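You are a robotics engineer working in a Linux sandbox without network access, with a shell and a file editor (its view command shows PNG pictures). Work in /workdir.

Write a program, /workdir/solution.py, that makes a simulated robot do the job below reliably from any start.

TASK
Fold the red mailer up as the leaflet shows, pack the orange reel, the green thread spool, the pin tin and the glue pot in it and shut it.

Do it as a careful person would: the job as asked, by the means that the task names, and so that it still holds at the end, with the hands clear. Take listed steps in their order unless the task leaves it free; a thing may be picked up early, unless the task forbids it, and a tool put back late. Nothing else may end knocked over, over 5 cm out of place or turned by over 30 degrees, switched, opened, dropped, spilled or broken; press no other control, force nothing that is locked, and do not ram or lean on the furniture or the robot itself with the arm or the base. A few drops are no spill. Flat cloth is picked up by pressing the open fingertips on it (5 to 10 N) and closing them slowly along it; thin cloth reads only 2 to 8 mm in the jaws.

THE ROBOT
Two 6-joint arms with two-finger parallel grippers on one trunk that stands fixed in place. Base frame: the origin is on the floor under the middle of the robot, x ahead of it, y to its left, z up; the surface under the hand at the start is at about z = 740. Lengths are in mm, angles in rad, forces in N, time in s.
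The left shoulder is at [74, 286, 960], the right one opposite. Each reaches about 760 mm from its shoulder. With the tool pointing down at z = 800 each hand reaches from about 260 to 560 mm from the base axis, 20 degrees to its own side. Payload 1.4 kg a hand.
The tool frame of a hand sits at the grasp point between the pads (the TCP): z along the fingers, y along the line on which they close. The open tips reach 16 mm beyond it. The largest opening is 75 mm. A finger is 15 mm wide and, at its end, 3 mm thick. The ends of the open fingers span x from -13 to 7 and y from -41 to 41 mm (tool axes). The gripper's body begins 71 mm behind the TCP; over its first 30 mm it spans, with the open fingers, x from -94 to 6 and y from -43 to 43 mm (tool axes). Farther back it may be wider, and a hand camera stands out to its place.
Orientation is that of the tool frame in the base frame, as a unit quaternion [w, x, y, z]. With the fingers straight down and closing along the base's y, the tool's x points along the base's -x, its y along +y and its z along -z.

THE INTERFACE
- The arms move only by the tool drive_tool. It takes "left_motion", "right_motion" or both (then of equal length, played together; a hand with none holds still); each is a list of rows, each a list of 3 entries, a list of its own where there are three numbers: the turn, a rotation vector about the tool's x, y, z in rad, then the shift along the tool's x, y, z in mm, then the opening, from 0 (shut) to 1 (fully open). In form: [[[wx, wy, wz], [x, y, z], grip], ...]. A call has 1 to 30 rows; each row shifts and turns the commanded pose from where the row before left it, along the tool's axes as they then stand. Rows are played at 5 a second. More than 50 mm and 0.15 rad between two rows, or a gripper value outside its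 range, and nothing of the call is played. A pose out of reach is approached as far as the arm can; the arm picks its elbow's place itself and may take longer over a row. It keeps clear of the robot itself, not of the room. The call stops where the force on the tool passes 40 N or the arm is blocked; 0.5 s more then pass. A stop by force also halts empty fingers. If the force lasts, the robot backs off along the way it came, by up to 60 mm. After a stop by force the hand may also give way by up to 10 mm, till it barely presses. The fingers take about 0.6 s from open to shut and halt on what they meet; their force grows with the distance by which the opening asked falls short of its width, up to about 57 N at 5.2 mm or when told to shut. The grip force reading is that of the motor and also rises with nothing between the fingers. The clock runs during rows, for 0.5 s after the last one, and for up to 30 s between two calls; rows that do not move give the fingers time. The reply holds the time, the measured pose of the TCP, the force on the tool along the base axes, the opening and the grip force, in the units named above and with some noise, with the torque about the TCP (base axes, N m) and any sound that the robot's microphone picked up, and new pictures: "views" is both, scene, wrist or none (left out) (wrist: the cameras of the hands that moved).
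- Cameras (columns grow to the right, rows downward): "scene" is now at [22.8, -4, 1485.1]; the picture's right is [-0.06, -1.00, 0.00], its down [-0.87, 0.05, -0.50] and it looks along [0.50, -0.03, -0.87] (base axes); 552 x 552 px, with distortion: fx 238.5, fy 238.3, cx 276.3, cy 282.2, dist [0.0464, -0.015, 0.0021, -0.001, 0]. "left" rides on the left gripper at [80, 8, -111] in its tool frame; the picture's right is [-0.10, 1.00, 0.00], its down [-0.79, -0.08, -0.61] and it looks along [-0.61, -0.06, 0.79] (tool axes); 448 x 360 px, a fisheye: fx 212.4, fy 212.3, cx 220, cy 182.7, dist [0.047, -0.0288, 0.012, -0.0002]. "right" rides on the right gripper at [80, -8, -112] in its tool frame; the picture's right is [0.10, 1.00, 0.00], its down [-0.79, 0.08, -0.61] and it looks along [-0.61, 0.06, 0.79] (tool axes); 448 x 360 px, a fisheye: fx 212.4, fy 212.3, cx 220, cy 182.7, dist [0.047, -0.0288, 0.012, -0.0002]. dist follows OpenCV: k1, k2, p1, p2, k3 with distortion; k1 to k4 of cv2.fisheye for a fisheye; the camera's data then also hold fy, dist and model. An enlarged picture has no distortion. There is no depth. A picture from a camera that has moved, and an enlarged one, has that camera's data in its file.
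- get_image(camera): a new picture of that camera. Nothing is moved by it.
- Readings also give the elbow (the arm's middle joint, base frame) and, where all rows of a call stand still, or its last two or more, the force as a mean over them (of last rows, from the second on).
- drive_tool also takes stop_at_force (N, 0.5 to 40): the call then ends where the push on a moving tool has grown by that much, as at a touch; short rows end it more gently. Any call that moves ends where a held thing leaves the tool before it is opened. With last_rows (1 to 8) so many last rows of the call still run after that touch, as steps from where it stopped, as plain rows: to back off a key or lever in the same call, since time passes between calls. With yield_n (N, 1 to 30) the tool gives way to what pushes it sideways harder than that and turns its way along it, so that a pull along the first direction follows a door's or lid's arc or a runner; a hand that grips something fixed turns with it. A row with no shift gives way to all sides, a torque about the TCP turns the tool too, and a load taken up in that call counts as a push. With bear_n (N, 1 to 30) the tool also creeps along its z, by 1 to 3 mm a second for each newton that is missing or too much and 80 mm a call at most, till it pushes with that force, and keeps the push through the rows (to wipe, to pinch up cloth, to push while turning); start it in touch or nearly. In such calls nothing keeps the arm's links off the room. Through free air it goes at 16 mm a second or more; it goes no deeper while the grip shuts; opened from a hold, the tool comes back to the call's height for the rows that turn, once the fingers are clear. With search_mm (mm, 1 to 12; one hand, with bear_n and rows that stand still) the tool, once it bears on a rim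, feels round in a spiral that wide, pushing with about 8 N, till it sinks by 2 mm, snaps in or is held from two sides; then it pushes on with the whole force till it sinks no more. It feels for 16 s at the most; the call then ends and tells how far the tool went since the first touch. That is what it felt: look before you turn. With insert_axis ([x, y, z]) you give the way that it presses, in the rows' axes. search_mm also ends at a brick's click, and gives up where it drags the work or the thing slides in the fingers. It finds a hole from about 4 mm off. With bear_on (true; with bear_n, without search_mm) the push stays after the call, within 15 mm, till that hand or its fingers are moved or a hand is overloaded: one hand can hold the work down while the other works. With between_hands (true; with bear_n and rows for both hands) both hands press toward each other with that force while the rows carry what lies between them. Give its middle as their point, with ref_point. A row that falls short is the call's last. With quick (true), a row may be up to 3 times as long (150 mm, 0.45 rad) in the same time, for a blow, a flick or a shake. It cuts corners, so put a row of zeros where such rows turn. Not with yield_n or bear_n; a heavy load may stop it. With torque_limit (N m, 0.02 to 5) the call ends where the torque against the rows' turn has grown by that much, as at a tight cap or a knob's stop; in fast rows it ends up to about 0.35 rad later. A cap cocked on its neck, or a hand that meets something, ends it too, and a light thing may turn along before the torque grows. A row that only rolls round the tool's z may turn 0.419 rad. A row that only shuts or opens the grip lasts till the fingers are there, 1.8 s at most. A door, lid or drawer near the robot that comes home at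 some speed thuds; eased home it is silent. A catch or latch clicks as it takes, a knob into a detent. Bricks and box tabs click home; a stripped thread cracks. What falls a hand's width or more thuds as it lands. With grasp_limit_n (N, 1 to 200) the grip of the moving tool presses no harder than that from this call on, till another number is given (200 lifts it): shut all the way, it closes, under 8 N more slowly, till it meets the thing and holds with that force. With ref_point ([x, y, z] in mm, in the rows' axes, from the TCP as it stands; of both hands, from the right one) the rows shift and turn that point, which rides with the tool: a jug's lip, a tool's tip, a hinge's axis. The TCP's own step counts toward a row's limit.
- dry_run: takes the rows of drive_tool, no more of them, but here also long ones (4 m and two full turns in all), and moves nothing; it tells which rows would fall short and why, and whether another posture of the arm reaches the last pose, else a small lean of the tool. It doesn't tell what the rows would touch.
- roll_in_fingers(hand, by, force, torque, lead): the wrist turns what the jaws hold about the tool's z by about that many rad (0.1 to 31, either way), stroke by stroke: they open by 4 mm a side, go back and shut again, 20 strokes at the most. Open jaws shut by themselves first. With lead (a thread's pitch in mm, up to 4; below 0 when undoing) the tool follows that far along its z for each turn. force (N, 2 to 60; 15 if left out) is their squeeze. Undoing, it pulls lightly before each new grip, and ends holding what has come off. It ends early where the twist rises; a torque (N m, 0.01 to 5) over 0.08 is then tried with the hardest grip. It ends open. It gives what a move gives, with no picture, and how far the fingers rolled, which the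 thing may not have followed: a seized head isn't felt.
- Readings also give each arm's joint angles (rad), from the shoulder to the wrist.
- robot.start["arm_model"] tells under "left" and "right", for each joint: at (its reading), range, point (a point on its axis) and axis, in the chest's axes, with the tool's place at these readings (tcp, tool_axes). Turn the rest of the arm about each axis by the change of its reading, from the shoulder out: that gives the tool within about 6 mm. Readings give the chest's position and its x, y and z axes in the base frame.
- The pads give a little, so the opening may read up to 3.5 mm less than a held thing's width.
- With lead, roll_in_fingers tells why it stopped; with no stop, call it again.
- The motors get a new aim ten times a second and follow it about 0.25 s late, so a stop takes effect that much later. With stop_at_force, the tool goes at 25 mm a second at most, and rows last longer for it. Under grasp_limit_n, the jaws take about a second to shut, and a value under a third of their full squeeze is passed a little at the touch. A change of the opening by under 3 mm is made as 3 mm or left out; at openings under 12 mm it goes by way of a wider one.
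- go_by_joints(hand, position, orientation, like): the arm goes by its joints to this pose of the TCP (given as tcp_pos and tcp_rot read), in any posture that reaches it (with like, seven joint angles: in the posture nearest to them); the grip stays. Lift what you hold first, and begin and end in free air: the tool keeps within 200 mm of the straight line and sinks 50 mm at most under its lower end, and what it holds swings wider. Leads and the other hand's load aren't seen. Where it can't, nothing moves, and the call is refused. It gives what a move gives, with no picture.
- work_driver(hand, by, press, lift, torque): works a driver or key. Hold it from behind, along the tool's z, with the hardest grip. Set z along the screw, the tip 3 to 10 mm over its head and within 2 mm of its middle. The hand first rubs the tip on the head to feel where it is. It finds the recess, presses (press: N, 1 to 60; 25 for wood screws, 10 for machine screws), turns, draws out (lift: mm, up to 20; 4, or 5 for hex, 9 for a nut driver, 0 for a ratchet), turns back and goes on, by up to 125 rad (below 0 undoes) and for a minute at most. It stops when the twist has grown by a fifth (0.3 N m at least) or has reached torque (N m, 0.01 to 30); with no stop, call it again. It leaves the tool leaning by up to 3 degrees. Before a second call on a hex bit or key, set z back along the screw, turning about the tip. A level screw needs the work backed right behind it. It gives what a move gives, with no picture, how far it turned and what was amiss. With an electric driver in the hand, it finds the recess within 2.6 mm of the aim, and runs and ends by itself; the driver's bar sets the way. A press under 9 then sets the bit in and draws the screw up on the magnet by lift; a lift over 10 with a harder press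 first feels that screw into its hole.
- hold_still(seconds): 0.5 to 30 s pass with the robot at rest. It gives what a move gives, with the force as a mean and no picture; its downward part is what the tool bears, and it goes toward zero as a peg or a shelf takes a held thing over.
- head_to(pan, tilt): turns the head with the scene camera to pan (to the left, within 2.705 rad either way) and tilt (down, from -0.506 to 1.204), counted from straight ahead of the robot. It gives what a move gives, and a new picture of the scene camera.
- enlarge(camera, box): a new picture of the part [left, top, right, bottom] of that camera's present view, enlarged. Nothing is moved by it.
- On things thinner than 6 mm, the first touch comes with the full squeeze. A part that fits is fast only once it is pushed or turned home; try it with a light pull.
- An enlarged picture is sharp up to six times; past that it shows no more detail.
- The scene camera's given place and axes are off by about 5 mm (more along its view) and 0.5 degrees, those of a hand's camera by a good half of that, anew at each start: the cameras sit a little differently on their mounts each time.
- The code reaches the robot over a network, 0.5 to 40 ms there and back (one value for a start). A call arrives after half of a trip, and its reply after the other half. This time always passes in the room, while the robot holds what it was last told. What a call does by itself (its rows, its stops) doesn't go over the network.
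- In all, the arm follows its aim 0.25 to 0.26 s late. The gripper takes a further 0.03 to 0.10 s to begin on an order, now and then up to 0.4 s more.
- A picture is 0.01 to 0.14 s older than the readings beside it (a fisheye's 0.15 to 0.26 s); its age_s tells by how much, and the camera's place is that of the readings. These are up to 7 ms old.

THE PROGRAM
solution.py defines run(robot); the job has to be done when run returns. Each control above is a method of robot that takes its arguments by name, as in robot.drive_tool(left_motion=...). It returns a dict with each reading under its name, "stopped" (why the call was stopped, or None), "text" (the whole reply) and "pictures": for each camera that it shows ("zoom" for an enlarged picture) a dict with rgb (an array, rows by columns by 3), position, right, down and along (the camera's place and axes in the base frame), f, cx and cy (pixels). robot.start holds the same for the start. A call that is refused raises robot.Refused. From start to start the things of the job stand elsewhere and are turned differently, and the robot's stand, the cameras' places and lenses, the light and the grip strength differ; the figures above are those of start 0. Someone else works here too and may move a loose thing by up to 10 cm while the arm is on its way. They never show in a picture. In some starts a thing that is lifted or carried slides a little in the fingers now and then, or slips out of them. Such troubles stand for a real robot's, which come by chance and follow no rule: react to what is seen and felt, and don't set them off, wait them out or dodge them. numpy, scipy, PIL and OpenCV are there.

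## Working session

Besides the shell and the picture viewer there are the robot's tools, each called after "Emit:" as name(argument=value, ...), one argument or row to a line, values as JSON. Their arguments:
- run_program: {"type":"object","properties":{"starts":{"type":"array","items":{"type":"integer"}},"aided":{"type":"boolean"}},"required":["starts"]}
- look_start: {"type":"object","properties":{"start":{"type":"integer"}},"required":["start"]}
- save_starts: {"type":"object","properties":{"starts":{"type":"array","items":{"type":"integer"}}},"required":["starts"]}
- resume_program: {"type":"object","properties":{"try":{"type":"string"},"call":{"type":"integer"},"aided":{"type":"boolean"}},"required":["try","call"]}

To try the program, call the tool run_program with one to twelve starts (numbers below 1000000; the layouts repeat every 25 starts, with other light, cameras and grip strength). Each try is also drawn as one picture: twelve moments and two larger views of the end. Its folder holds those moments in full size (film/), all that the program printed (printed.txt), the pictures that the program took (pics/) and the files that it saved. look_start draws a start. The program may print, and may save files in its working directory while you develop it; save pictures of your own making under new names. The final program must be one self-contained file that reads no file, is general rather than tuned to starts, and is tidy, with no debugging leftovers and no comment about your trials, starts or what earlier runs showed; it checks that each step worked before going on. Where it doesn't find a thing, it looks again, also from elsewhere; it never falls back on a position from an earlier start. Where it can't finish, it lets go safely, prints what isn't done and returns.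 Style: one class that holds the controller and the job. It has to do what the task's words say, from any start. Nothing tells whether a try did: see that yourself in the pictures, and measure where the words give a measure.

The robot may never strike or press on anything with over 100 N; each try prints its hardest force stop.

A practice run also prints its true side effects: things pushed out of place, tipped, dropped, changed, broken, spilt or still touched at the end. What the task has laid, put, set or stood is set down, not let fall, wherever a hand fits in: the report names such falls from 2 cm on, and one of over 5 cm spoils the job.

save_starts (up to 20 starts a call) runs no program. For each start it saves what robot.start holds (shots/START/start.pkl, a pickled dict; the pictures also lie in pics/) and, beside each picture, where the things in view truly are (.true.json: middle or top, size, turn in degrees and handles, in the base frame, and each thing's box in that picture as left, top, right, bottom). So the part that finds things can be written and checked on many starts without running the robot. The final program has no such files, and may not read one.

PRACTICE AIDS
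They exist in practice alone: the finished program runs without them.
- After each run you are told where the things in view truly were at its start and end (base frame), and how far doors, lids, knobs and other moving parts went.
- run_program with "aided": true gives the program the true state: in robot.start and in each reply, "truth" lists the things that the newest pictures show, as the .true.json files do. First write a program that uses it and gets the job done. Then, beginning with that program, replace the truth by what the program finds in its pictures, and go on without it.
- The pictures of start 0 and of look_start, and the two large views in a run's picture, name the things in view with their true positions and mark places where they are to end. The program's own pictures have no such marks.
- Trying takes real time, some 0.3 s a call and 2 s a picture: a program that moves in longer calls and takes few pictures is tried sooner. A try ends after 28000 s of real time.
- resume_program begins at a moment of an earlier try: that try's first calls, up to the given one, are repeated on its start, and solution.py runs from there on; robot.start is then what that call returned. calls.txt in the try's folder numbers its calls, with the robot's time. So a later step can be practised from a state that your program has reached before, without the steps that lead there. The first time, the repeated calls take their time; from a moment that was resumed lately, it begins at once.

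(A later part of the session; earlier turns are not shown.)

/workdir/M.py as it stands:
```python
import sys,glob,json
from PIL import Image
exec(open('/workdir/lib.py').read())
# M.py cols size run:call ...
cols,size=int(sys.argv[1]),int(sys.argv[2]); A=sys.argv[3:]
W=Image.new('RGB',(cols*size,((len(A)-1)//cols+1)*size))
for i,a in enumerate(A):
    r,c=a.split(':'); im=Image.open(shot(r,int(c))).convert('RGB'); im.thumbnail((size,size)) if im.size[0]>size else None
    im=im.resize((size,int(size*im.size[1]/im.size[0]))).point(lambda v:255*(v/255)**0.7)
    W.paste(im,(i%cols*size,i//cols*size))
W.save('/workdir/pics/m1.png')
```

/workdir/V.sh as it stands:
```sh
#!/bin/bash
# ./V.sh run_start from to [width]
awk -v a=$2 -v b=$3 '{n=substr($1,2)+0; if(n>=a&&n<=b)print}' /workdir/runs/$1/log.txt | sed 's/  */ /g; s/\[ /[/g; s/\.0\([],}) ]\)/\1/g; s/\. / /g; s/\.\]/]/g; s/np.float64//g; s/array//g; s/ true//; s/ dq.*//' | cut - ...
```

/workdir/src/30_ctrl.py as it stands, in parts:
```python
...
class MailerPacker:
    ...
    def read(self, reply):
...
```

View /workdir/pics/m1.png

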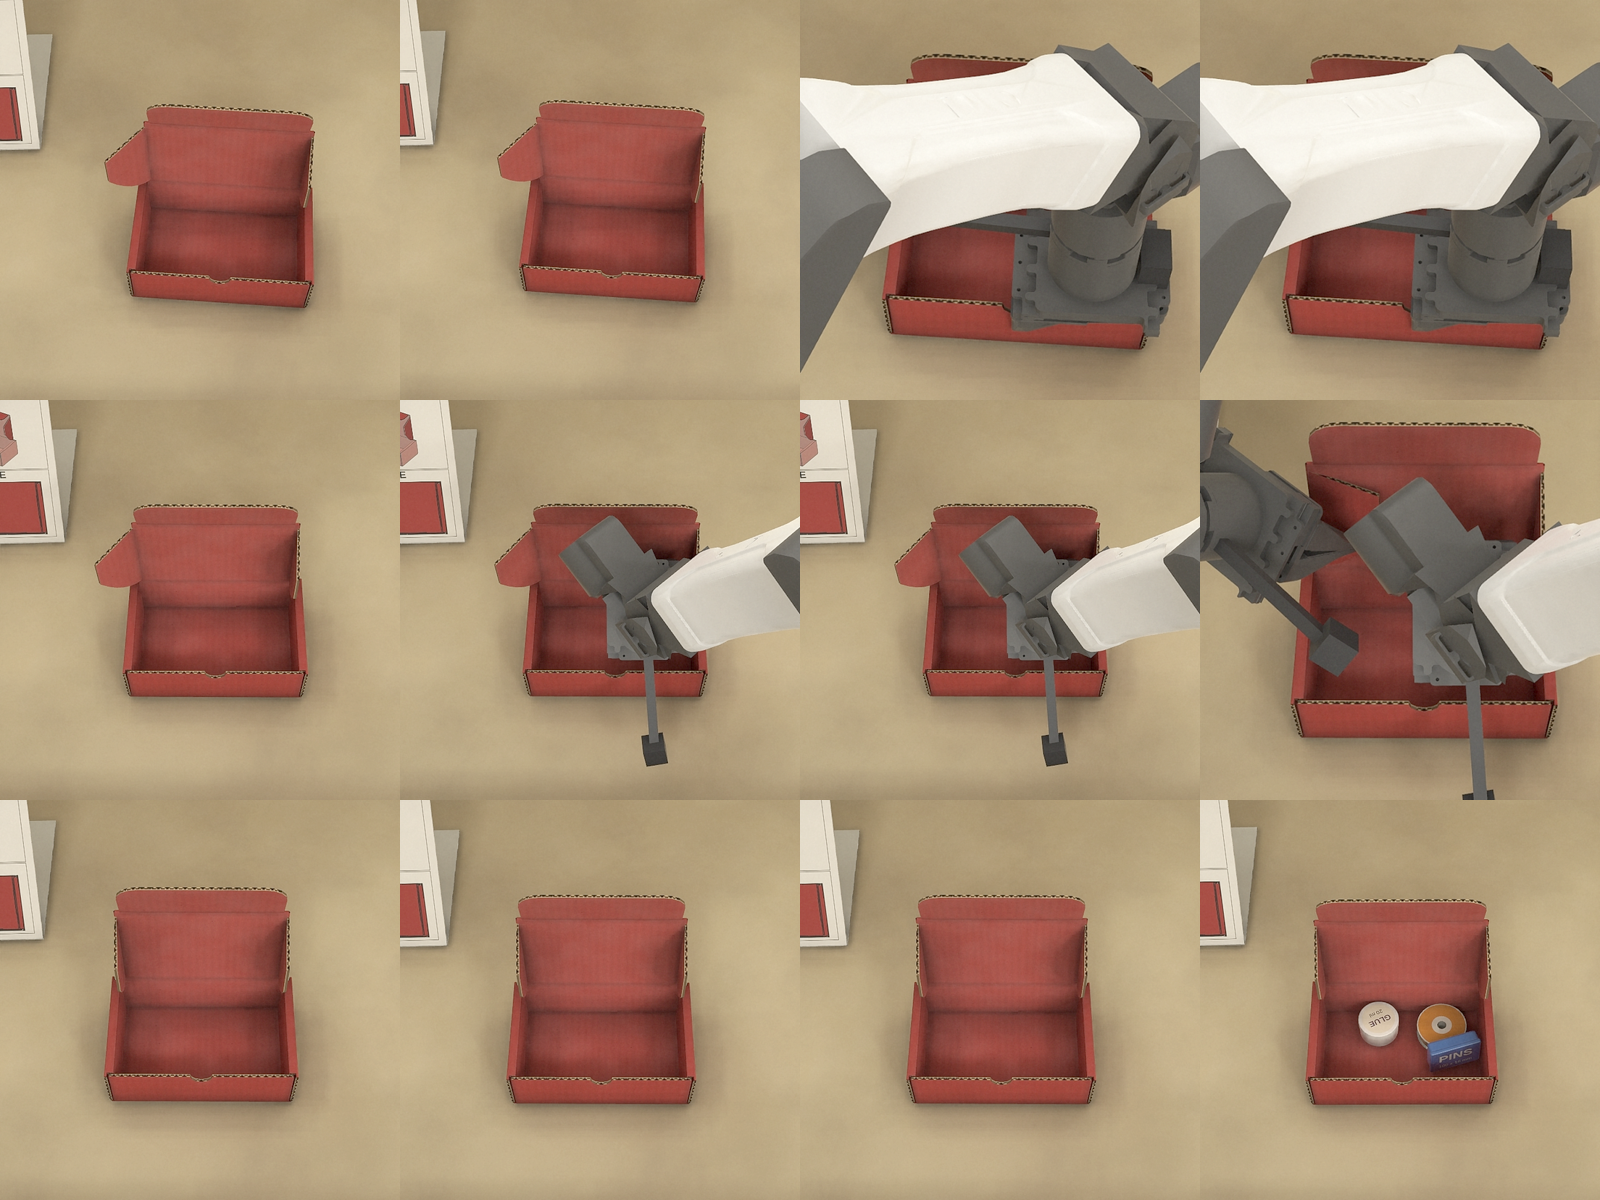

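```bash
cd /workdir; cat lib.py; sed -n '640,700p' runs/092_start225/calls.txt | cut -c1-120; ls runs/092_start225/pics | grep png | sort -n | tr '\n' ' '
```

```text
import json,glob
def load(png):
    from PIL import Image
    p=json.load(open(png[:-4]+'.json')); p['rgb']=np.array(Image.open(png).convert('RGB')); return camera(p)
def truth(s):
    return {t['name']:t for f in glob.glob(f'shots/{s}/pics/*.true.json') for t in (lambda d:d if isinstance(d,list) else d['things'])(json.load(open(f)))}
def shot(run, call):
    """picture of the last enlarge at or before call"""
    import os
    d=sorted(glob.glob(f'/workdir/runs/{run}*'))[0]
    L=[l.split() for l in open(d+'/calls.txt')]
    L=[l for l in L if l and l[0].isdigit()]
    zs=sorted(glob.glob(d+'/pics/*_zoom.png'))
    en=[int(l[0]) for l in L if l[3]=='enlarge']
    en=en[len(en)-len(zs):]
    k=max(i for i,c in enumerate(en) if c<=call)
    return zs[k]
def ck(run,name):
    import pickle
    return pickle.load(open(sorted(glob.glob(f'/workdir/runs/{run}*/ck_{name}.pkl'),key=len)[0],'rb'))
640 1076.7 s drive_tool
641 1078.2 s drive_tool
642 1080.8 s drive_tool
643 1084.1 s drive_tool
644 1084.1 s enlarge
645 1084.8 s enlarge
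646 1085.2 s enlarge
647 1087.6 s drive_tool
648 1089.4 s drive_tool
649 1089.4 s get_image
650 1091.1 s drive_tool
651 1092.5 s drive_tool
652 1093.6 s drive_tool
653 1094.7 s drive_tool
654 1096.0 s drive_tool
655 1098.2 s drive_tool
656 1098.2 s enlarge
657 1098.9 s drive_tool
658 1100.5 s drive_tool
659 1101.2 s drive_tool
660 1103.9 s drive_tool
661 1104.6 s go_by_joints
662 1104.6 s enlarge
663 1105.1 s enlarge
664 1109.0 s drive_tool
665 1110.7 s drive_tool
666 1110.7 s get_image
667 1112.5 s drive_tool
668 1113.6 s drive_tool
669 1114.7 s drive_tool
670 1116.0 s drive_tool
671 1116.0 s enlarge
672 1117.4 s drive_tool
673 1118.1 s drive_tool
674 1119.6 s drive_tool
675 1120.4 s drive_tool
676 1124.3 s drive_tool
677 1124.3 s enlarge
678 1124.8 s enlarge
679 1127.0 s drive_tool
680 1128.7 s drive_tool
681 1128.7 s get_image
682 1130.5 s drive_tool
683 1131.8 s drive_tool
684 1132.9 s drive_tool
685 1134.2 s drive_tool
686 1135.5 s drive_tool
687 1138.5 s drive_tool
688 1138.5 s enlarge
689 1141.6 s drive_tool
690 1144.5 s drive_tool
691 1146.0 s drive_tool
692 1146.0 s enlarge
693 1147.2 s drive_tool
694 1148.9 s drive_tool
695 1151.4 s drive_tool
696 1155.3 s drive_tool
697 1155.4 s enlarge
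698 1159.7 s drive_tool
699 1162.2 s drive_tool
700 1164.9 s drive_tool
000_left.png 000_right.png 000_scene.png 001_scene.png 006_scene.png 007_zoom.png 010_left.png 011_zoom.png 013_left.png 014_zoom.png 017_left.png 019_left.png 022_left.png 024_left.png 027_left.png 029_left.png 033_right.png 034_zoom.png 037_right.png 038_zoom.png 040_right.png 043_right.png 045_right.png 048_right.png 050_right.png 053_right.png 055_zoom.png 056_scene.png 057_zoom.png 058_zoom.png 059_zoom.png 060_zoom.png 061_zoom.png 062_zoom.png 063_zoom.png 066_right.png 081_zoom.png 082_zoom.png 086_right.png 100_zoom.png 101_zoom.png 105_left.png 119_zoom.png 120_zoom.png 124_left.png 137_zoom.png 138_zoom.png 142_zoom.png 163_zoom.png 169_zoom.png 172_zoom.png 193_zoom.png 194_zoom.png 197_zoom.png 216_zoom.png 224_zoom.png 237_zoom.png 249_zoom.png 250_zoom.png 251_zoom.png 254_zoom.png 257_zoom.png 263_zoom.png 268_zoom.png 271_zoom.png 276_zoom.png 280_zoom.png 284_zoom.png 302_zoom.png 321_zoom.png 329_zoom.png 330_zoom.png 333_zoom.png 337_zoom.png 355_zoom.png 374_zoom.png 382_zoom.png 383_zoom.png 386_zoom.png 390_zoom.png 416_zoom.png 428_zoom.png 437_zoom.png 479_zoom.png 480_zoom.png 494_zoom.png 495_zoom.png 496_zoom.png 499_zoom.png 503_zoom.png 517_zoom.png 529_zoom.png 537_zoom.png 572_zoom.png 573_zoom.png 586_zoom.png 587_zoom.png 588_zoom.png 591_zoom.png 595_zoom.png 612_zoom.png 619_zoom.png 620_zoom.png 623_zoom.png 627_zoom.png 643_zoom.png 645_zoom.png 656_zoom.png 657_zoom.png 660_zoom.png 663_zoom.png 669_zoom.png 672_zoom.png 676_zoom.png 691_zoom.png 699_zoom.png 700_zoom.png 701_zoom.png 704_right.png 711_zoom.png 717_zoom.png 718_zoom.png 721_right.png 726_zoom.png 732_zoom.png 733_zoom.png 736_right.png 743_zoom.png 748_zoom.png 753_zoom.png 760_zoom.png 765_zoom.png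 772_zoom.png 777_zoom.png 785_zoom.png 790_zoom.png 791_zoom.png 792_zoom.png 796_left.png 803_zoom.png 807_zoom.png 812_zoom.png 815_zoom.png 819_zoom.png 824_zoom.png 831_zoom.png 836_zoom.png 839_zoom.png 842_zoom.png 847_zoom.png 855_zoom.png 860_zoom.png 867_zoom.png 872_zoom.png 873_zoom.png 874_zoom.png 877_right.png 884_zoom.png 888_zoom.png 894_zoom.png 901_zoom.png 906_zoom.png 909_zoom.png 912_zoom.png 917_zoom.png 924_zoom.png 930_zoom.png 931_zoom.png 932_zoom.png 935_left.png 936_zoom.png 942_zoom.png 943_zoom.png 946_left.png 953_zoom.png 957_zoom.png 962_zoom.png 963_zoom.png 964_zoom.png 987_zoom.png 1000_zoom.png 1001_zoom.png 1004_right.png 1030_zoom.png 1041_zoom.png 1042_zoom.png 1045_right.png 1061_zoom.png 1074_zoom.png 1077_right.png 1101_zoom.png 1106_zoom.png 1118_zoom.png 1121_right.png 
```

```bash
cd /workdir; python3 - <<'E'
s=open('lib.py').read()
s=s.replace("""zs=sorted(glob.glob(d+'/pics/*_zoom.png'))
    en=[int(l[0]) for l in L if l[3]=='enlarge']""","""zs=sorted([f for f in glob.glob(d+'/pics/*.png') if not os.path.basename(f).startswith('000')],key=lambda f:int(os.path.basename(f).split('_')[0]))
    en=[int(l[0]) for l in L if l[3] in ('enlarge','get_image','head_to')]""")
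open('lib.py','w').write(s)
E
python3 M.py 4 400 092_start225:649 092_start225:656 092_start225:663 092_start225:666 092_start225:671 092_start225:678 092_start225:681 092_start225:688 092_start225:692 092_start225:697 092_start225:733 092_start225:901
```

```text
(no output)
```

View /workdir/pics/m1.png

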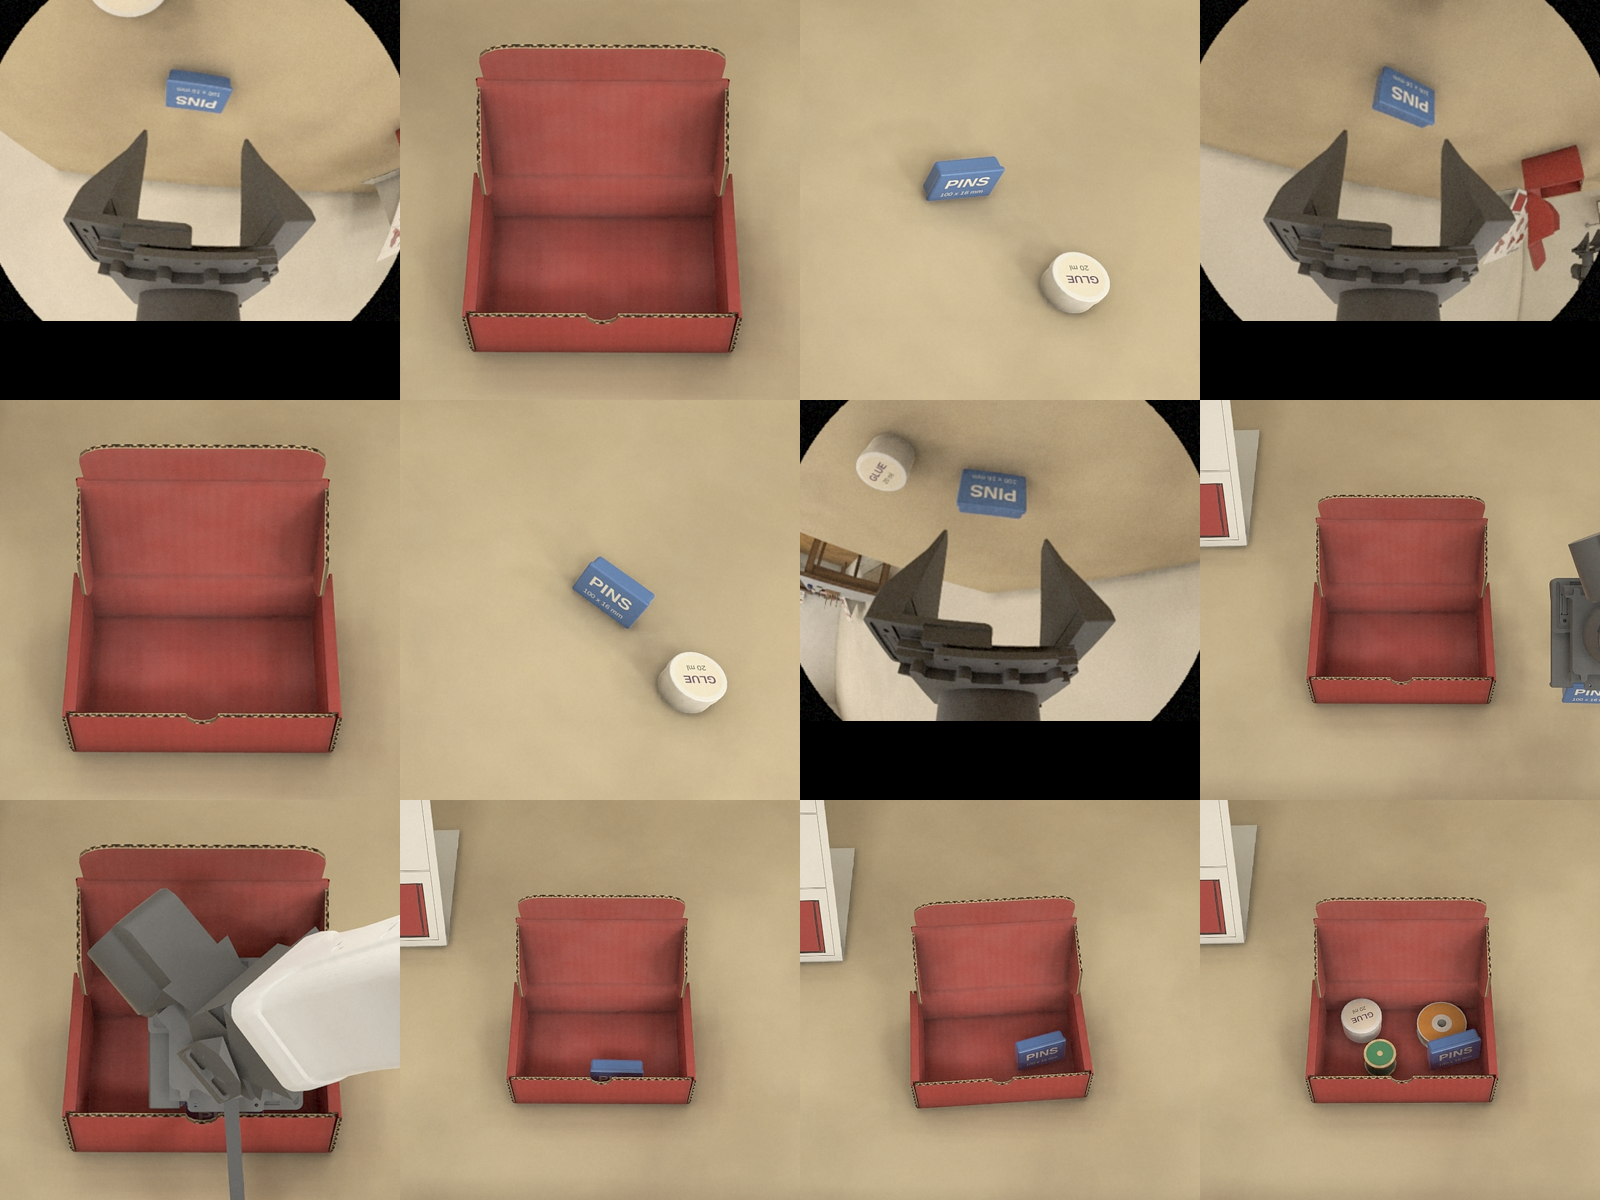

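```bash
cd /workdir; ./V.sh 092_start225 901 1000 230; ./V.sh 092_start226 0 2000 200 | tail -28
```

```text
#901 survey [410.1 -0.5 -89.5] {'back': 91} 153 0.75 0.087 | [410, -1] -89 t0 
#901 spot green thread spool 0.87 (([397.6, 22.5]), 'err', ([1.6, 0.5]), '')
#901 == spool | [410, -1] -89 t0 
#902 survey [410 -0.5 -89.4] {'back': 91} 159 0.75 0.088 | [410, -1] -89 t0 
#903 survey [410.1 -0.5 -89.5] {'lid': -2, 'flap': 22} 157 0.75 0.087 | [410, -1] -89 t0 
#908 stop| [410, -1] -89 t0 bw=90 lebe=90 leliw=92 leiw=91 lewt=88 leow=90 rbe=90 rliw=89 riw=90 l [-0.5 64.6 40.4] e [-2.8 1.4 -0.7] F [1.7 10.9 -3.2] w 0.0
#914 edge| [410, -1] -89 t0 bw=90 tfl=69 li=3 lebe=90 leliw=92 leiw=91 lewt=88 leow=90 rbe=90 rliw=89 r [-1.1 16 194 ] e [-1.1 3.5 9.8] F [1.7 0.9 6.7] w 61.2
#915 62| [410, -1] -89 t0 bw=90 tfl=87 li=8 lebe=90 leliw=92 leiw=91 lewt=88 leow=90 rbe=90 rliw=89 r [-1.3 0.5 171.5] e [-1.3 0.1 0.8] F [-0.1 0.6 -0.7] w 61.2
#916 62| [410, -1] -89 t0 bw=91 tfl=89 li=19 lebe=90 leiw=91 leliw=92 lewt=88 leow=90 rbe=90 rliw=89 r [-1 -20.8 155.7] e [-1.6 0.5 -0.6] F [-0.3 0.5 0.1] w 61.4
#917 62| [410, -1] -89 t0 bw=91 tfl=87 li=30 lebe=90 leiw=91 leliw=92 lewt=88 leow=90 rbe=90 riw=90 r [-0.9 -36.1 142 ] e [-2.1 3.6 3.4] F [5 -2.8 2.3] w 61.4
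#918 62| [410, -1] -89 t0 bw=91 tfl=90 li=39 lebe=90 leiw=91 leliw=92 lewt=88 leow=90 rbe=90 rliw=89 r [-2 -45.4 124 ] e [-3.6 5.6 5.4] F [3 -6 1.4] w 61.4
#919 56| [410, -1] -89 t0 tfl=101 bw=91 li=43 lebe=90 leliw=92 leiw=91 lewt=88 leow=90 frw=90 rliw=89 r [-1.5 -45.6 110.1] e [-4.1 2.3 2 ] F [-1.8 -2.3 5.6] w 55.2
#920 47| [410, 0] -90 t0 tfl=113 bw=91 li=42 lebe=90 leliw=92 leiw=91 lewt=88 leow=90 rliw=89 frw=90 r [-3 -37.6 107.9] e [-6.4 2.1 4.1] F [-2 -3.2 6.2] w 47.4
#921 43| [411, 0] -89 t0 tfl=118 bw=91 li=48 lebe=90 leliw=92 frw=90 leiw=91 lewt=88 rliw=89 leow=90 r [-0.7 -37.3 97.4] e [-5.6 6.1 6.2] F [0.4 -1 6.1] w 42.1
#922 43| [411, -2] -88 t0 tfl=113 bw=91 li=59 frw=90 lebe=90 leliw=92 leiw=91 lewt=88 rliw=89 leow=90 r [1.2 -45.3 80.2] e [-4.1 3.9 2.4] F [-4.3 1.6 1.3] w 42.1
#923 43| [411, -2] -88 t0 tfl=116 bw=91 li=60 frw=90 lebe=90 leliw=92 leiw=91 lewt=88 rliw=89 leow=90 r [-0.1 -44 78.2] e [-4.7 8 9.7] F [-0.3 -1 6.8] w 42.1
#924 44| [411, -2] -88 t0 tfl=118 bw=91 li=60 frw=90 lebe=90 leliw=92 leiw=91 rliw=89 lewt=88 leow=90 r [-0.2 -43 70.8] e [-4.9 14.2 18 ] F [-0.3 -1.6 8.3] w 45.5
#925 | [411, -2] -88 t0 tfl=118 bw=91 li=60 frw=90 lebe=90 leliw=92 leiw=91 rliw=89 lewt=88 leow=90
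#926 | [410, 1] -82 t0 tfl=100 bw=91 li=60 frw=90 leliw=92 lebe=90 rbe=90 lewt=88 rliw=88 lefre=90 r [-18 -21.2 105.1] e [-6 4.4 14 ] F [-0.5 1.2 2 ] w 54.5
#927 | [410, 3] -80 t0 tfl=92 bw=91 li=60 frw=90 leliw=92 lewt=88 rbe=90 lefre=90 rliw=88 lebe=90 r [-18.3 -13.6 97.8] e [-6.3 17.3 33.5] F [1.4 -2.2 17.2] w 64.4
#928 !! stopped in row 13 (right hand): the held thing left the tool; the commanded pose is now the measured one
#931 !! stopped in row 4 (right hand): the held thing left the tool; the commanded pose is now the measured one
#938 survey [363.1 -77.6 -68.8] {'lid': 35} 218 0.91 0.036 | [363, -78] -69 t0 rfre=90 rliw=88 rwt=89 row=90 riw=90 rbe=90 tfl=67
#939 survey [363.2 -77.5 -68.8] {'lid': 35} 196 0.89 0.038 | [363, -78] -69 t0 rfre=90 rliw=88 rwt=89 row=90 riw=90 rbe=90 tfl=67
#939 !! margin ['right'] -0.3
#940 !! astray r [186 104.1 40.3] e [26 59.1 -54.7] F [3 8.3 -3.1] w 74.5
#942 survey [334 -96.8 -70.6] {'lid': 28, 'flap': 90} 107 0.74 0.034 | [363, -78] -69 t0 rbe=90 rliw=88 rwt=89 row=90 riw=90 rfre=90 bw=91 li=35 tfl=67 frw=91
#942 !! margin ['right'] -0.09
#943 !! stopped in row 18 (right hand): the arm was blocked; the commanded pose is now the measured one
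#943 == SETBACK2 stopped in row 18 (right hand): the arm was blocked; the commanded pose is now the measured one
#949 stop| [363, -78] -69 t0 bw=91 li=35 lebe=90 leiw=91 leliw=92 lewt=88 leow=90 rbe=90 riw=90 rliw=88 l [-0.9 64.1 38.6] e [-1.4 0.5 -2.6] F [4.3 5.5 -4.7] w 0.0
#949 !! margin ['right'] -0.68
#952 !! margin ['right'] -0.54
#956 edge| [364, -78] -69 t0 bw=91 tfl=86 li=38 lebe=90 leiw=91 leliw=92 lewt=88 leow=90 rbe=90 riw=90 r [-1.1 -38.9 133.7] e [-1.1 -5.1 -3.8] F [0.5 -7.3 0.5] w 61.4
#957 62| [364, -78] -68 t0 bw=90 tfl=80 li=42 lebe=90 leiw=91 leliw=92 lewt=88 leow=90 rbe=90 rliw=88 r [1 -45.7 129.9] e [1 -12.5 -15.8] F [-2 -0.8 -4.2] w 61.4
#958 62| [364, -78] -68 t0 bw=90 tfl=79 li=39 lebe=90 leiw=91 leliw=92 lewt=88 leow=90 rbe=90 riw=90 r [1.9 -41.4 136.6] e [2.4 -14.5 -16.9] F [-0.3 -6.3 -0.2] w 61.4
#959 62| [365, -78] -68 t0 bw=90 tfl=80 li=37 lebe=90 leiw=91 leliw=92 lewt=88 leow=90 rbe=90 riw=90 r [1.7 -38.6 139.4] e [3.1 -9.5 -11.1] F [2.7 -5.2 -0.9] w 61.4
#960 62| [365, -78] -68 t0 bw=90 tfl=85 li=41 lebe=90 leiw=91 leliw=92 lewt=88 leow=90 rbe=90 rliw=88 r [1.6 -41.8 128.7] e [3.9 -2.6 -3.1] F [3.2 -5.2 0.1] w 61.4
#961 56| [365, -78] -68 t0 bw=90 tfl=97 li=45 lebe=90 leiw=91 leliw=92 lewt=88 leow=90 rbe=90 rliw=88 r [0.6 -41.9 116.1] e [3.7 -4.2 -2.8] F [1.5 -1.3 6 ] w 57.5
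#962 47| [365, -77] -69 t0 tfl=114 bw=90 li=42 lebe=90 leliw=92 leiw=91 rliw=88 lewt=88 frw=91 leow=90 r [-0.5 -34.9 107.8] e [2.9 -3.5 -3.8] F [-1.2 -3.7 5.7] w 46.7
#963 43| [365, -77] -69 t0 tfl=117 bw=90 li=48 lebe=90 leliw=92 frw=91 leiw=91 rliw=88 lewt=88 leow=90 r [-1.4 -37.4 98.7] e [1.7 -0.9 -0.3] F [0.3 -0.9 4.8] w 43.9
#964 43| [365, -77] -69 t0 tfl=116 bw=91 li=57 frw=91 lebe=90 leliw=92 rliw=88 leiw=91 lewt=88 leow=90 r [-2 -42.5 83.7] e [0.4 -0.3 -1.2] F [-0.6 -1.6 5.9] w 43.5
#965 43| [365, -77] -69 t0 tfl=116 bw=91 li=60 frw=91 lebe=90 leliw=92 rliw=88 leiw=91 lewt=88 leow=90 r [-2.1 -43 77.8] e [-0.7 3.5 3.9] F [-1.1 -1.9 6 ] w 43.5
#966 44| [365, -77] -69 t0 tfl=122 bw=91 li=60 frw=91 lebe=90 leliw=92 rliw=88 leiw=91 lewt=88 leow=90 r [-3.3 -38.2 73.3] e [-2.9 13.9 14.9] F [-0.3 -0.8 8.4] w 43.7
#967 | [365, -77] -69 t0 tfl=122 bw=91 li=60 frw=91 lebe=90 leliw=92 rliw=88 leiw=91 lewt=88 leow=90
#968 | [366, -78] -66 t0 tfl=95 bw=91 li=59 frw=90 lebe=90 leliw=92 rliw=88 leiw=91 lewt=88 rbe=90 r [-16.1 -14.9 104.6] e [-4.1 10.6 13.5] F [1.5 1.4 0.1] w 64.9
#969 !! right hand out of reach, approached as far as the arm can: row 12 (row 12: the arm would meet the robot's body; short by 6 mm and 0.017 rad) | stopped in row 13 (right 
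#970 !! right hand out of reach, approached as far as the arm can: row 8 (row 8: the arm would meet the robot's body; short by 5 mm and 0.017 rad)
#971 | [366, -78] -66 t0 tfl=104 bw=91 li=60 frw=91 leliw=92 lebe=90 rliw=88 lewt=88 lefre=90 leiw=91 r [-15.9 -5.4 98.9] e [-3.9 25.5 34.6] F [-3 1.9 10.6] w 63.9
#972 !! margin ['right', 'left'] -0.62
#978 survey [339.5 -118.1 -49.2] {'lid': 35} 223 0.98 0.031 | [340, -119] -49 t0 rfre=90 rliw=88 rwt=89 tfl=70 row=90 riw=90 frw=91 rbe=90 li=35
#979 survey [339.5 -118 -49.2] {'lid': 35} 211 0.98 0.03 | [340, -119] -49 t0 rfre=90 rliw=88 rwt=89 tfl=70 row=90 riw=90 frw=91 rbe=90 li=35
#979 !! margin ['right'] -1.12
#980 !! astray r [190.7 84.4 16.9] e [30.7 39.4 -78.1] F [0.6 2 -2 ] w 74.5
#982 survey [325 -130 -65.3] {'lid': 35, 'flap': 90} 101 0.93 0.09 | [340, -119] -49 t0 rbe=90 rwt=89 row=90 rliw=88 riw=90 rfre=90 bw=91 li=35 tfl=70 frw=91
#982 !! margin ['right'] -0.09
#983 !! stopped in row 18 (right hand): the arm was blocked; the commanded pose is now the measured one
#983 == SETBACK2 stopped in row 18 (right hand): the arm was blocked; the commanded pose is now the measured one
#989 stop| [340, -119] -49 t0 bw=91 li=35 lebe=90 leiw=91 leliw=92 lewt=88 leow=90 rbe=90 riw=90 rliw=88 l [1.1 65 37.9] e [1.9 1.7 -3.8] F [4.5 2.2 -6.4] w 0.0
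#989 !! margin ['right'] -0.66
#991 !! margin ['right'] -1.06
#992 !! right hand out of reach, approached as far as the arm can: row 4 (row 4: joint 6 at its end (1 is at the shoulder); short by 3 mm and 0.122 rad)
#992 !! margin ['right'] -0.25
#993 !! right hand out of reach, approached as far as the arm can: row 2 (row 2: joint 6 at its end (1 is at the shoulder); short by 7 mm and 0 rad)
#993 !! margin ['right'] -0.2
#994 !! right hand out of reach, approached as far as the arm can: row 8 (row 8: joint 6 at its end (1 is at the shoulder); short by 6 mm and 0.017 rad)
#994 !! margin ['right'] -0.2
#995 edge| [340, -119] -49 t0 bw=91 li=35 lebe=90 leiw=91 leliw=92 lewt=88 leow=90 rbe=90 riw=90 rliw=88 r [75.5 -112.9 197.6] e [75.5 -71.1 70.3] F [-3.9 -0.6 -2.3] w 61.6
#995 !! margin ['right', 'left'] -0.2
#996 62| [340, -119] -49 t0 bw=91 li=35 lebe=90 leiw=91 leliw=92 lewt=88 leow=90 rbe=90 riw=90 rliw=88 r [83 -116.3 198.9] e [83 -74.6 63.4] F [-1.9 1.1 -3 ] w 61.6
#996 !! margin ['right', 'left'] -0.19
#997 !! right hand out of reach, approached as far as the arm can: row 1 (row 1: joint 6 at its end (1 is at the shoulder); short by 15 mm and 0.017 rad)
#997 == SETBACK a hand fell short of its way
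#998 == | [340, -119] -49 t0 bw=91 li=35 lebe=90 leiw=91 leliw=92 lewt=88 leow=90 rbe=90 riw=90 rliw=88
#778 width 32.4 54.7
#781 survey [411.8 -0.2 -89.7] {} 204 0.76 0.088 | [413, 1] -90 t0 lefre=90 lewt=89 leow=90 leiw=90 lebe=90 leliw=91 frw=90 bw=90 tfl=29
#783 entry| [413, 1] -90 t0 frw=90 leiw=90 lefre=90 leow=90 lewt=89 bw=90 lebe=90 riw=91 rfre=90 row=90 l [-22 -13.3 13 ] e [-1 -3.3 -3 ] F [-4 -5.5 1.4] w 32.4
#785 | [413, 1] -90 t0 frw=90 leiw=90 lefre=90 leow=90 bw=90 lewt=89 lebe=90 riw=91 rfre=90 row=90
#785 set [402, 20, 756] l [-20.7 -9.8 9.5] e [0.3 0.2 -0.5] F [1 -0.2 2.7] w 32.4
#790 survey [411.8 -0.2 -89.7] {'back': 90} 205 0.81 0.113 | [413, 1] -90 t0 
#790 spot green thread spool 0.89 (([402.1, 18.7]), 'err', ([0.1, -1.3]), '')
#790 == spool | [413, 1] -90 t0 
#791 survey [411.8 -0.2 -89.7] {'back': 90} 203 0.77 0.114 | [413, 1] -90 t0 
#792 survey [411.8 -0.2 -89.7] {'lid': -5, 'flap': 50} 210 0.81 0.113 | [413, 1] -90 t0 
#797 stop| [413, 1] -90 t0 bw=90 lebe=90 leliw=91 leiw=90 lewt=89 leow=90 rbe=90 rliw=90 riw=91 l [0.6 65 39.9] e [0.5 1.7 -1.1] F [0.2 10.3 -4 ] w 0.0
#803 edge| [413, 1] -90 t0 bw=90 tfl=82 lebe=90 leliw=91 leiw=90 lewt=89 rbe=90 leow=90 rliw=90 r [-0.2 12.9 180.7] e [-0.2 0.4 -3.5] F [-0.1 0.1 5.3] w 61.6
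#804 62| [413, 1] -90 t0 bw=90 tfl=91 li=7 lebe=90 leiw=90 leliw=91 lewt=89 rbe=90 leow=90 rliw=90 r [-0.8 0.2 167.7] e [-0.8 -0.2 -3.1] F [0.3 0.6 -1.8] w 61.4
#805 62| [413, 1] -90 t0 bw=91 tfl=94 li=14 lebe=90 leiw=90 leliw=91 lewt=89 rbe=90 leow=90 riw=91 r [-1.1 -15 156.6] e [-1.5 1.7 -1.7] F [0.2 0.3 -0.5] w 61.4
#806 62| [413, 1] -90 t0 bw=91 tfl=93 li=25 lebe=90 leiw=90 leliw=91 lewt=89 rbe=90 leow=90 rliw=90 r [-1.3 -30.8 143.2] e [-2.3 5.8 3.2] F [4.8 -2.9 2.3] w 61.6
#807 62| [413, 1] -90 t0 bw=91 tfl=96 li=37 lebe=90 leliw=91 leiw=90 lewt=89 rbe=90 leow=90 rliw=90 r [-1 -44 121.7] e [-2.7 6.1 2.2] F [4.8 -4.3 2.8] w 61.6
#808 56| [416, 1] -90 t0 tfl=100 bw=91 li=42 lebe=90 leliw=91 leiw=90 lewt=89 rbe=90 leow=90 rliw=90 r [0.7 -44.3 109.8] e [-1.4 3.2 -0.3] F [-0.1 -3.4 5.3] w 55.4
#809 47| [416, 2] -90 t0 tfl=111 bw=91 li=42 lebe=90 leliw=91 leiw=90 rliw=90 frw=90 lewt=89 rbe=90 r [-0.5 -38.5 106 ] e [-2.3 1 0.1] F [-1.1 -3.8 6 ] w 47.2
#810 43| [416, 2] -90 t0 tfl=115 bw=91 li=48 lebe=90 frw=90 leliw=91 rliw=90 leiw=90 lewt=89 rbe=90 r [-1 -39.4 96.4] e [-3.1 2.3 2.2] F [-0.7 -3.6 6.8] w 44.5
#811 43| [416, 1] -90 t0 tfl=113 bw=91 li=58 frw=90 lebe=90 leliw=91 rliw=90 leiw=90 lewt=89 rbe=90 r [0.8 -43.8 79.9] e [-1.8 1.8 -1.5] F [-4.8 1.6 0.8] w 44.3
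#812 43| [416, 1] -90 t0 tfl=112 bw=91 li=63 frw=90 lebe=90 leliw=91 rliw=90 leiw=90 lewt=89 rbe=90 r [1.1 -46.2 70.4] e [-1 1.3 -1.8] F [-1.5 -2.2 5.5] w 44.5
#813 44| [416, 0] -90 t0 tfl=110 bw=91 li=69 frw=90 lebe=90 leliw=91 rliw=90 leiw=90 lewt=89 rbe=90 r [1.3 -48.3 60 ] e [-0.3 3.1 -0.4] F [-0.6 -2.6 5.5] w 44.5
#814 | [416, 0] -90 t0 tfl=110 bw=91 li=69 frw=90 lebe=90 leliw=91 rliw=90 leiw=90 lewt=89 rbe=90
#815 | [412, -2] -88 t0 tfl=102 bw=91 frw=89 li=71 lebe=90 leliw=91 rliw=90 lefre=90 leiw=90 lewt=89 r [-16.5 -26.1 88.4] e [-4.5 -0.6 -2.7] F [-0.1 0.2 -2.4] w 64.3
#816 | [411, -3] -88 t0 frw=89 tfl=88 bw=91 li=91 lebe=90 rfre=90 lefre=90 leliw=91 rliw=90 riw=91 r [-11.1 -35.4 56.6] e [0.9 -4.5 -7.7] F [-0.2 1.1 9.9] w 64.4
#821 survey [409.8 -3.9 -87.9] {'lid': 111} 140 0.67 0.048 | [411, -3] -88 t0 
#823 survey [411.3 -4 -87.8] {'lid': 113, 'flap': 90} 217 0.89 0.036 | [411, -3] -88 t0 rwt=88 rbe=90 row=90 riw=91 rliw=90 rfre=90 li=91 bw=91 tfl=88 frw=89
#824 == shut | [411, -3] -88 t0 
```

```bash
cd /workdir; python3 M.py 4 400 092_start225:903 092_start225:922 092_start225:935 092_start225:938 092_start225:943 092_start225:955 092_start225:962 092_start225:983
```

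```text
(no output)
```

View /workdir/pics/m1.png

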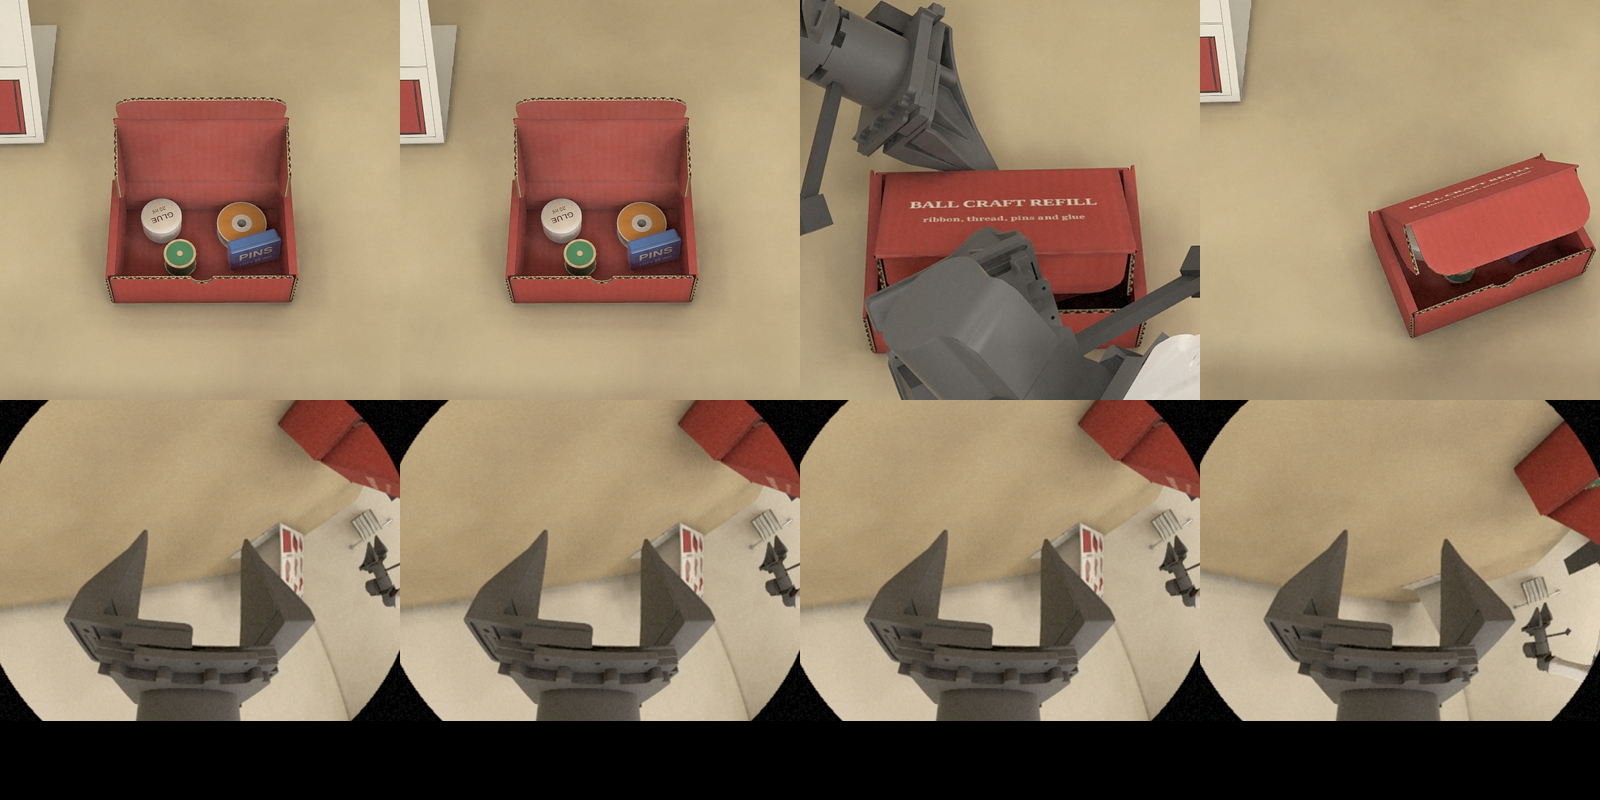

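```bash
cd /workdir; grep -l "Setback.*left the tool\|slipped" runs/*/printed.txt | tr '\n' ' '; echo; grep -n -B7 -A16 "SETBACK.*left the tool" runs/092_start208/log.txt runs/092_start221/log.txt | cut -d- -f3- | sed 's/  */ /g; s/np.float64//g; s/array//g' | cut -c1-170
```

```text
runs/092_start208/printed.txt runs/092_start221/printed.txt runs/092_start225/printed.txt 
#85 spot glue pot 0.94 (([ 410.2, -406.2]), 'err', ([ 3.2, -1.2]), '')
#86 spot pin tin 0.89 (([ 592.1, -192.6]), 'err', ([2.1, 1.4]), 4.0)
#86 aside pin tin {'heading': 56, 'turned': 360, 'tilt': 30, 'past': 4, 'width': 38, 'ease': (25.0)} [ 515. -415. 740.] -90
#89 hand sees 0.88 [-1.3 0.9 0. ]
#92 pick r [298.2 158.2 8.6] e [1.7 2. 0.2] F [1.7 1. 2.6] w 74.2
#93 width 37.0 55.5
#94 !! stopped in row 5 (right hand): the held thing left the tool; the commanded pose is now the measured one
runs/092_start208/log.txt:41:#94 == SETBACK stopped in row 5 (right hand): the held thing left the tool; the commanded pose is now the measured one
#95 == | true [436.0, 106.0] -90.0 t0 
#100 == failed | true [436.0, 106.0] -90.0 t0 
#101 table edge 295.0 y -680.0 745.0
#101 lane (-380, (355.2768789960047))
#102 spot pin tin 0.9 (([ 590.4, -193.9]), 'err', ([2.4, 1.1]), 2.0)
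#103 spot orange reel 0.83 (([444. , 382.4]), 'err', ([1. , 2.4]), '')
#104 spot glue pot 0.94 (([ 410.1, -406.2]), 'err', ([ 3.1, -1.2]), '')
#105 spot green thread spool 0.72 (([366.3, 458.7]), 'err', ([0.3, 1.7]), '')
#106 spot green thread spool 0.72 (([366.5, 458.8]), 'err', ([0.5, 1.8]), '')
#107 spot glue pot 0.93 (([ 410.3, -406.4]), 'err', ([ 3.3, -1.4]), '')
#108 spot orange reel 0.83 (([443.9, 382.6]), 'err', ([0.9, 2.6]), '')
#109 spot pin tin 0.9 (([ 590.4, -194. ]), 'err', ([2.4, 1. ]), 2.0)
#109 aside pin tin {'heading': -28, 'turned': 270, 'tilt': 30, 'past': 4, 'width': 56, 'ease': (25.0)} [ 515. -415. 740.] 0
#112 hand sees 0.89 [-1.7 -5.5 0. ]
#115 pick r [303.1 159.2 10.4] e [-2.3 1.6 1.5] F [-1.5 1. 3.8] w 74.6
#116 width 54.8 54.5

#604 spot pin tin 0.0 None
#605 spot pin tin 0.86 (([ 412.6, -405.3]), 'err', ([ 2.6, -1.3]), 3.0)
#605 pack pin tin {'heading': 4, 'turned': 90, 'tilt': 33, 'past': 17, 'width': 56, 'ease': (25.0)}
#608 hand sees 0.92 [-1.8 -0.7 0. ]
#611 pick r [407.3 15.8 8.5] e [ 1.7 -1. -0.2] F [2.1 0.3 3.1] w 75.0
#612 width 55.0 59.9
#614 !! stopped in row 9 (right hand): the held thing left the tool; the commanded pose is now the measured one
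runs/092_start221/log.txt:288:#614 == SETBACK stopped in row 9 (right hand): the held thing left the tool; the commanded pose is now the measured one
#615 == | true [414.0, 3.0] -90.0 t0 rfre=90 rwt=89 row=90 riw=90 rbe=90 rliw=93 frw=90 bw=89 tfl=30
#620 == failed | true [414.0, 3.0] -90.0 t0 
#621 survey [415. 2.6 -90.1] {'back': 88} 170 0.76 0.027 | true [414.0, 3.0] -90.0 t0 
#621 spot pin tin 0.0 None
#622 spot pin tin 0.0 None
#623 spot pin tin 0.85 (([ 371.4, -240.4]), 'err', ([ 2.4, -1.4]), 5.0)
#623 pack pin tin {'heading': 10, 'turned': 90, 'tilt': 33, 'past': 17, 'width': 56, 'ease': (16.3563490190991)}
#626 hand sees 0.93 [1.2 0.8 0. ]
#629 pick r [241. -26.3 7.5] e [ 1.4 -0.3 0.2] F [1.2 0.8 4.1] w 75.0
#630 width 55.7 59.6
#633 survey [415. 2.5 -90.1] {} 166 0.74 0.026 | true [414.0, 3.0] -90.0 t0 rfre=90 rwt=89 row=90 riw=90 rbe=90 rliw=93 frw=90 bw=89 tfl=30
#635 entry| true [414.0, 3.0] -90.0 t0 frw=90 bw=89 riw=90 rfre=90 row=90 rwt=89 rbe=90 leiw=92 lefre=90 leow=90 r [ 8.5 -9.6 14.4] e [ 0.5 -2.6 -1.6] F [-1.3 0.5 2.3] w 
#637 | true [414.0, 3.0] -90.0 t0 frw=90 riw=90 bw=89 rfre=90 row=90 rwt=89 rbe=90 leiw=92 lefre=90 leow=90
#637 set [385.0, -10.0, 752.0] r [14.8 -8.8 10.5] e [-1.2 -1.8 0.5] F [-1.4 -0.1 4.2] w 55.2
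#642 survey [415.1 2.7 -90.2] {'back': 88} 171 0.75 0.028 | true [414.0, 3.0] -90.0 t0 
#642 spot pin tin 0.69 (([392.1, -9.7]), 'err', ([7.1, 0.3]), 11.0)
```

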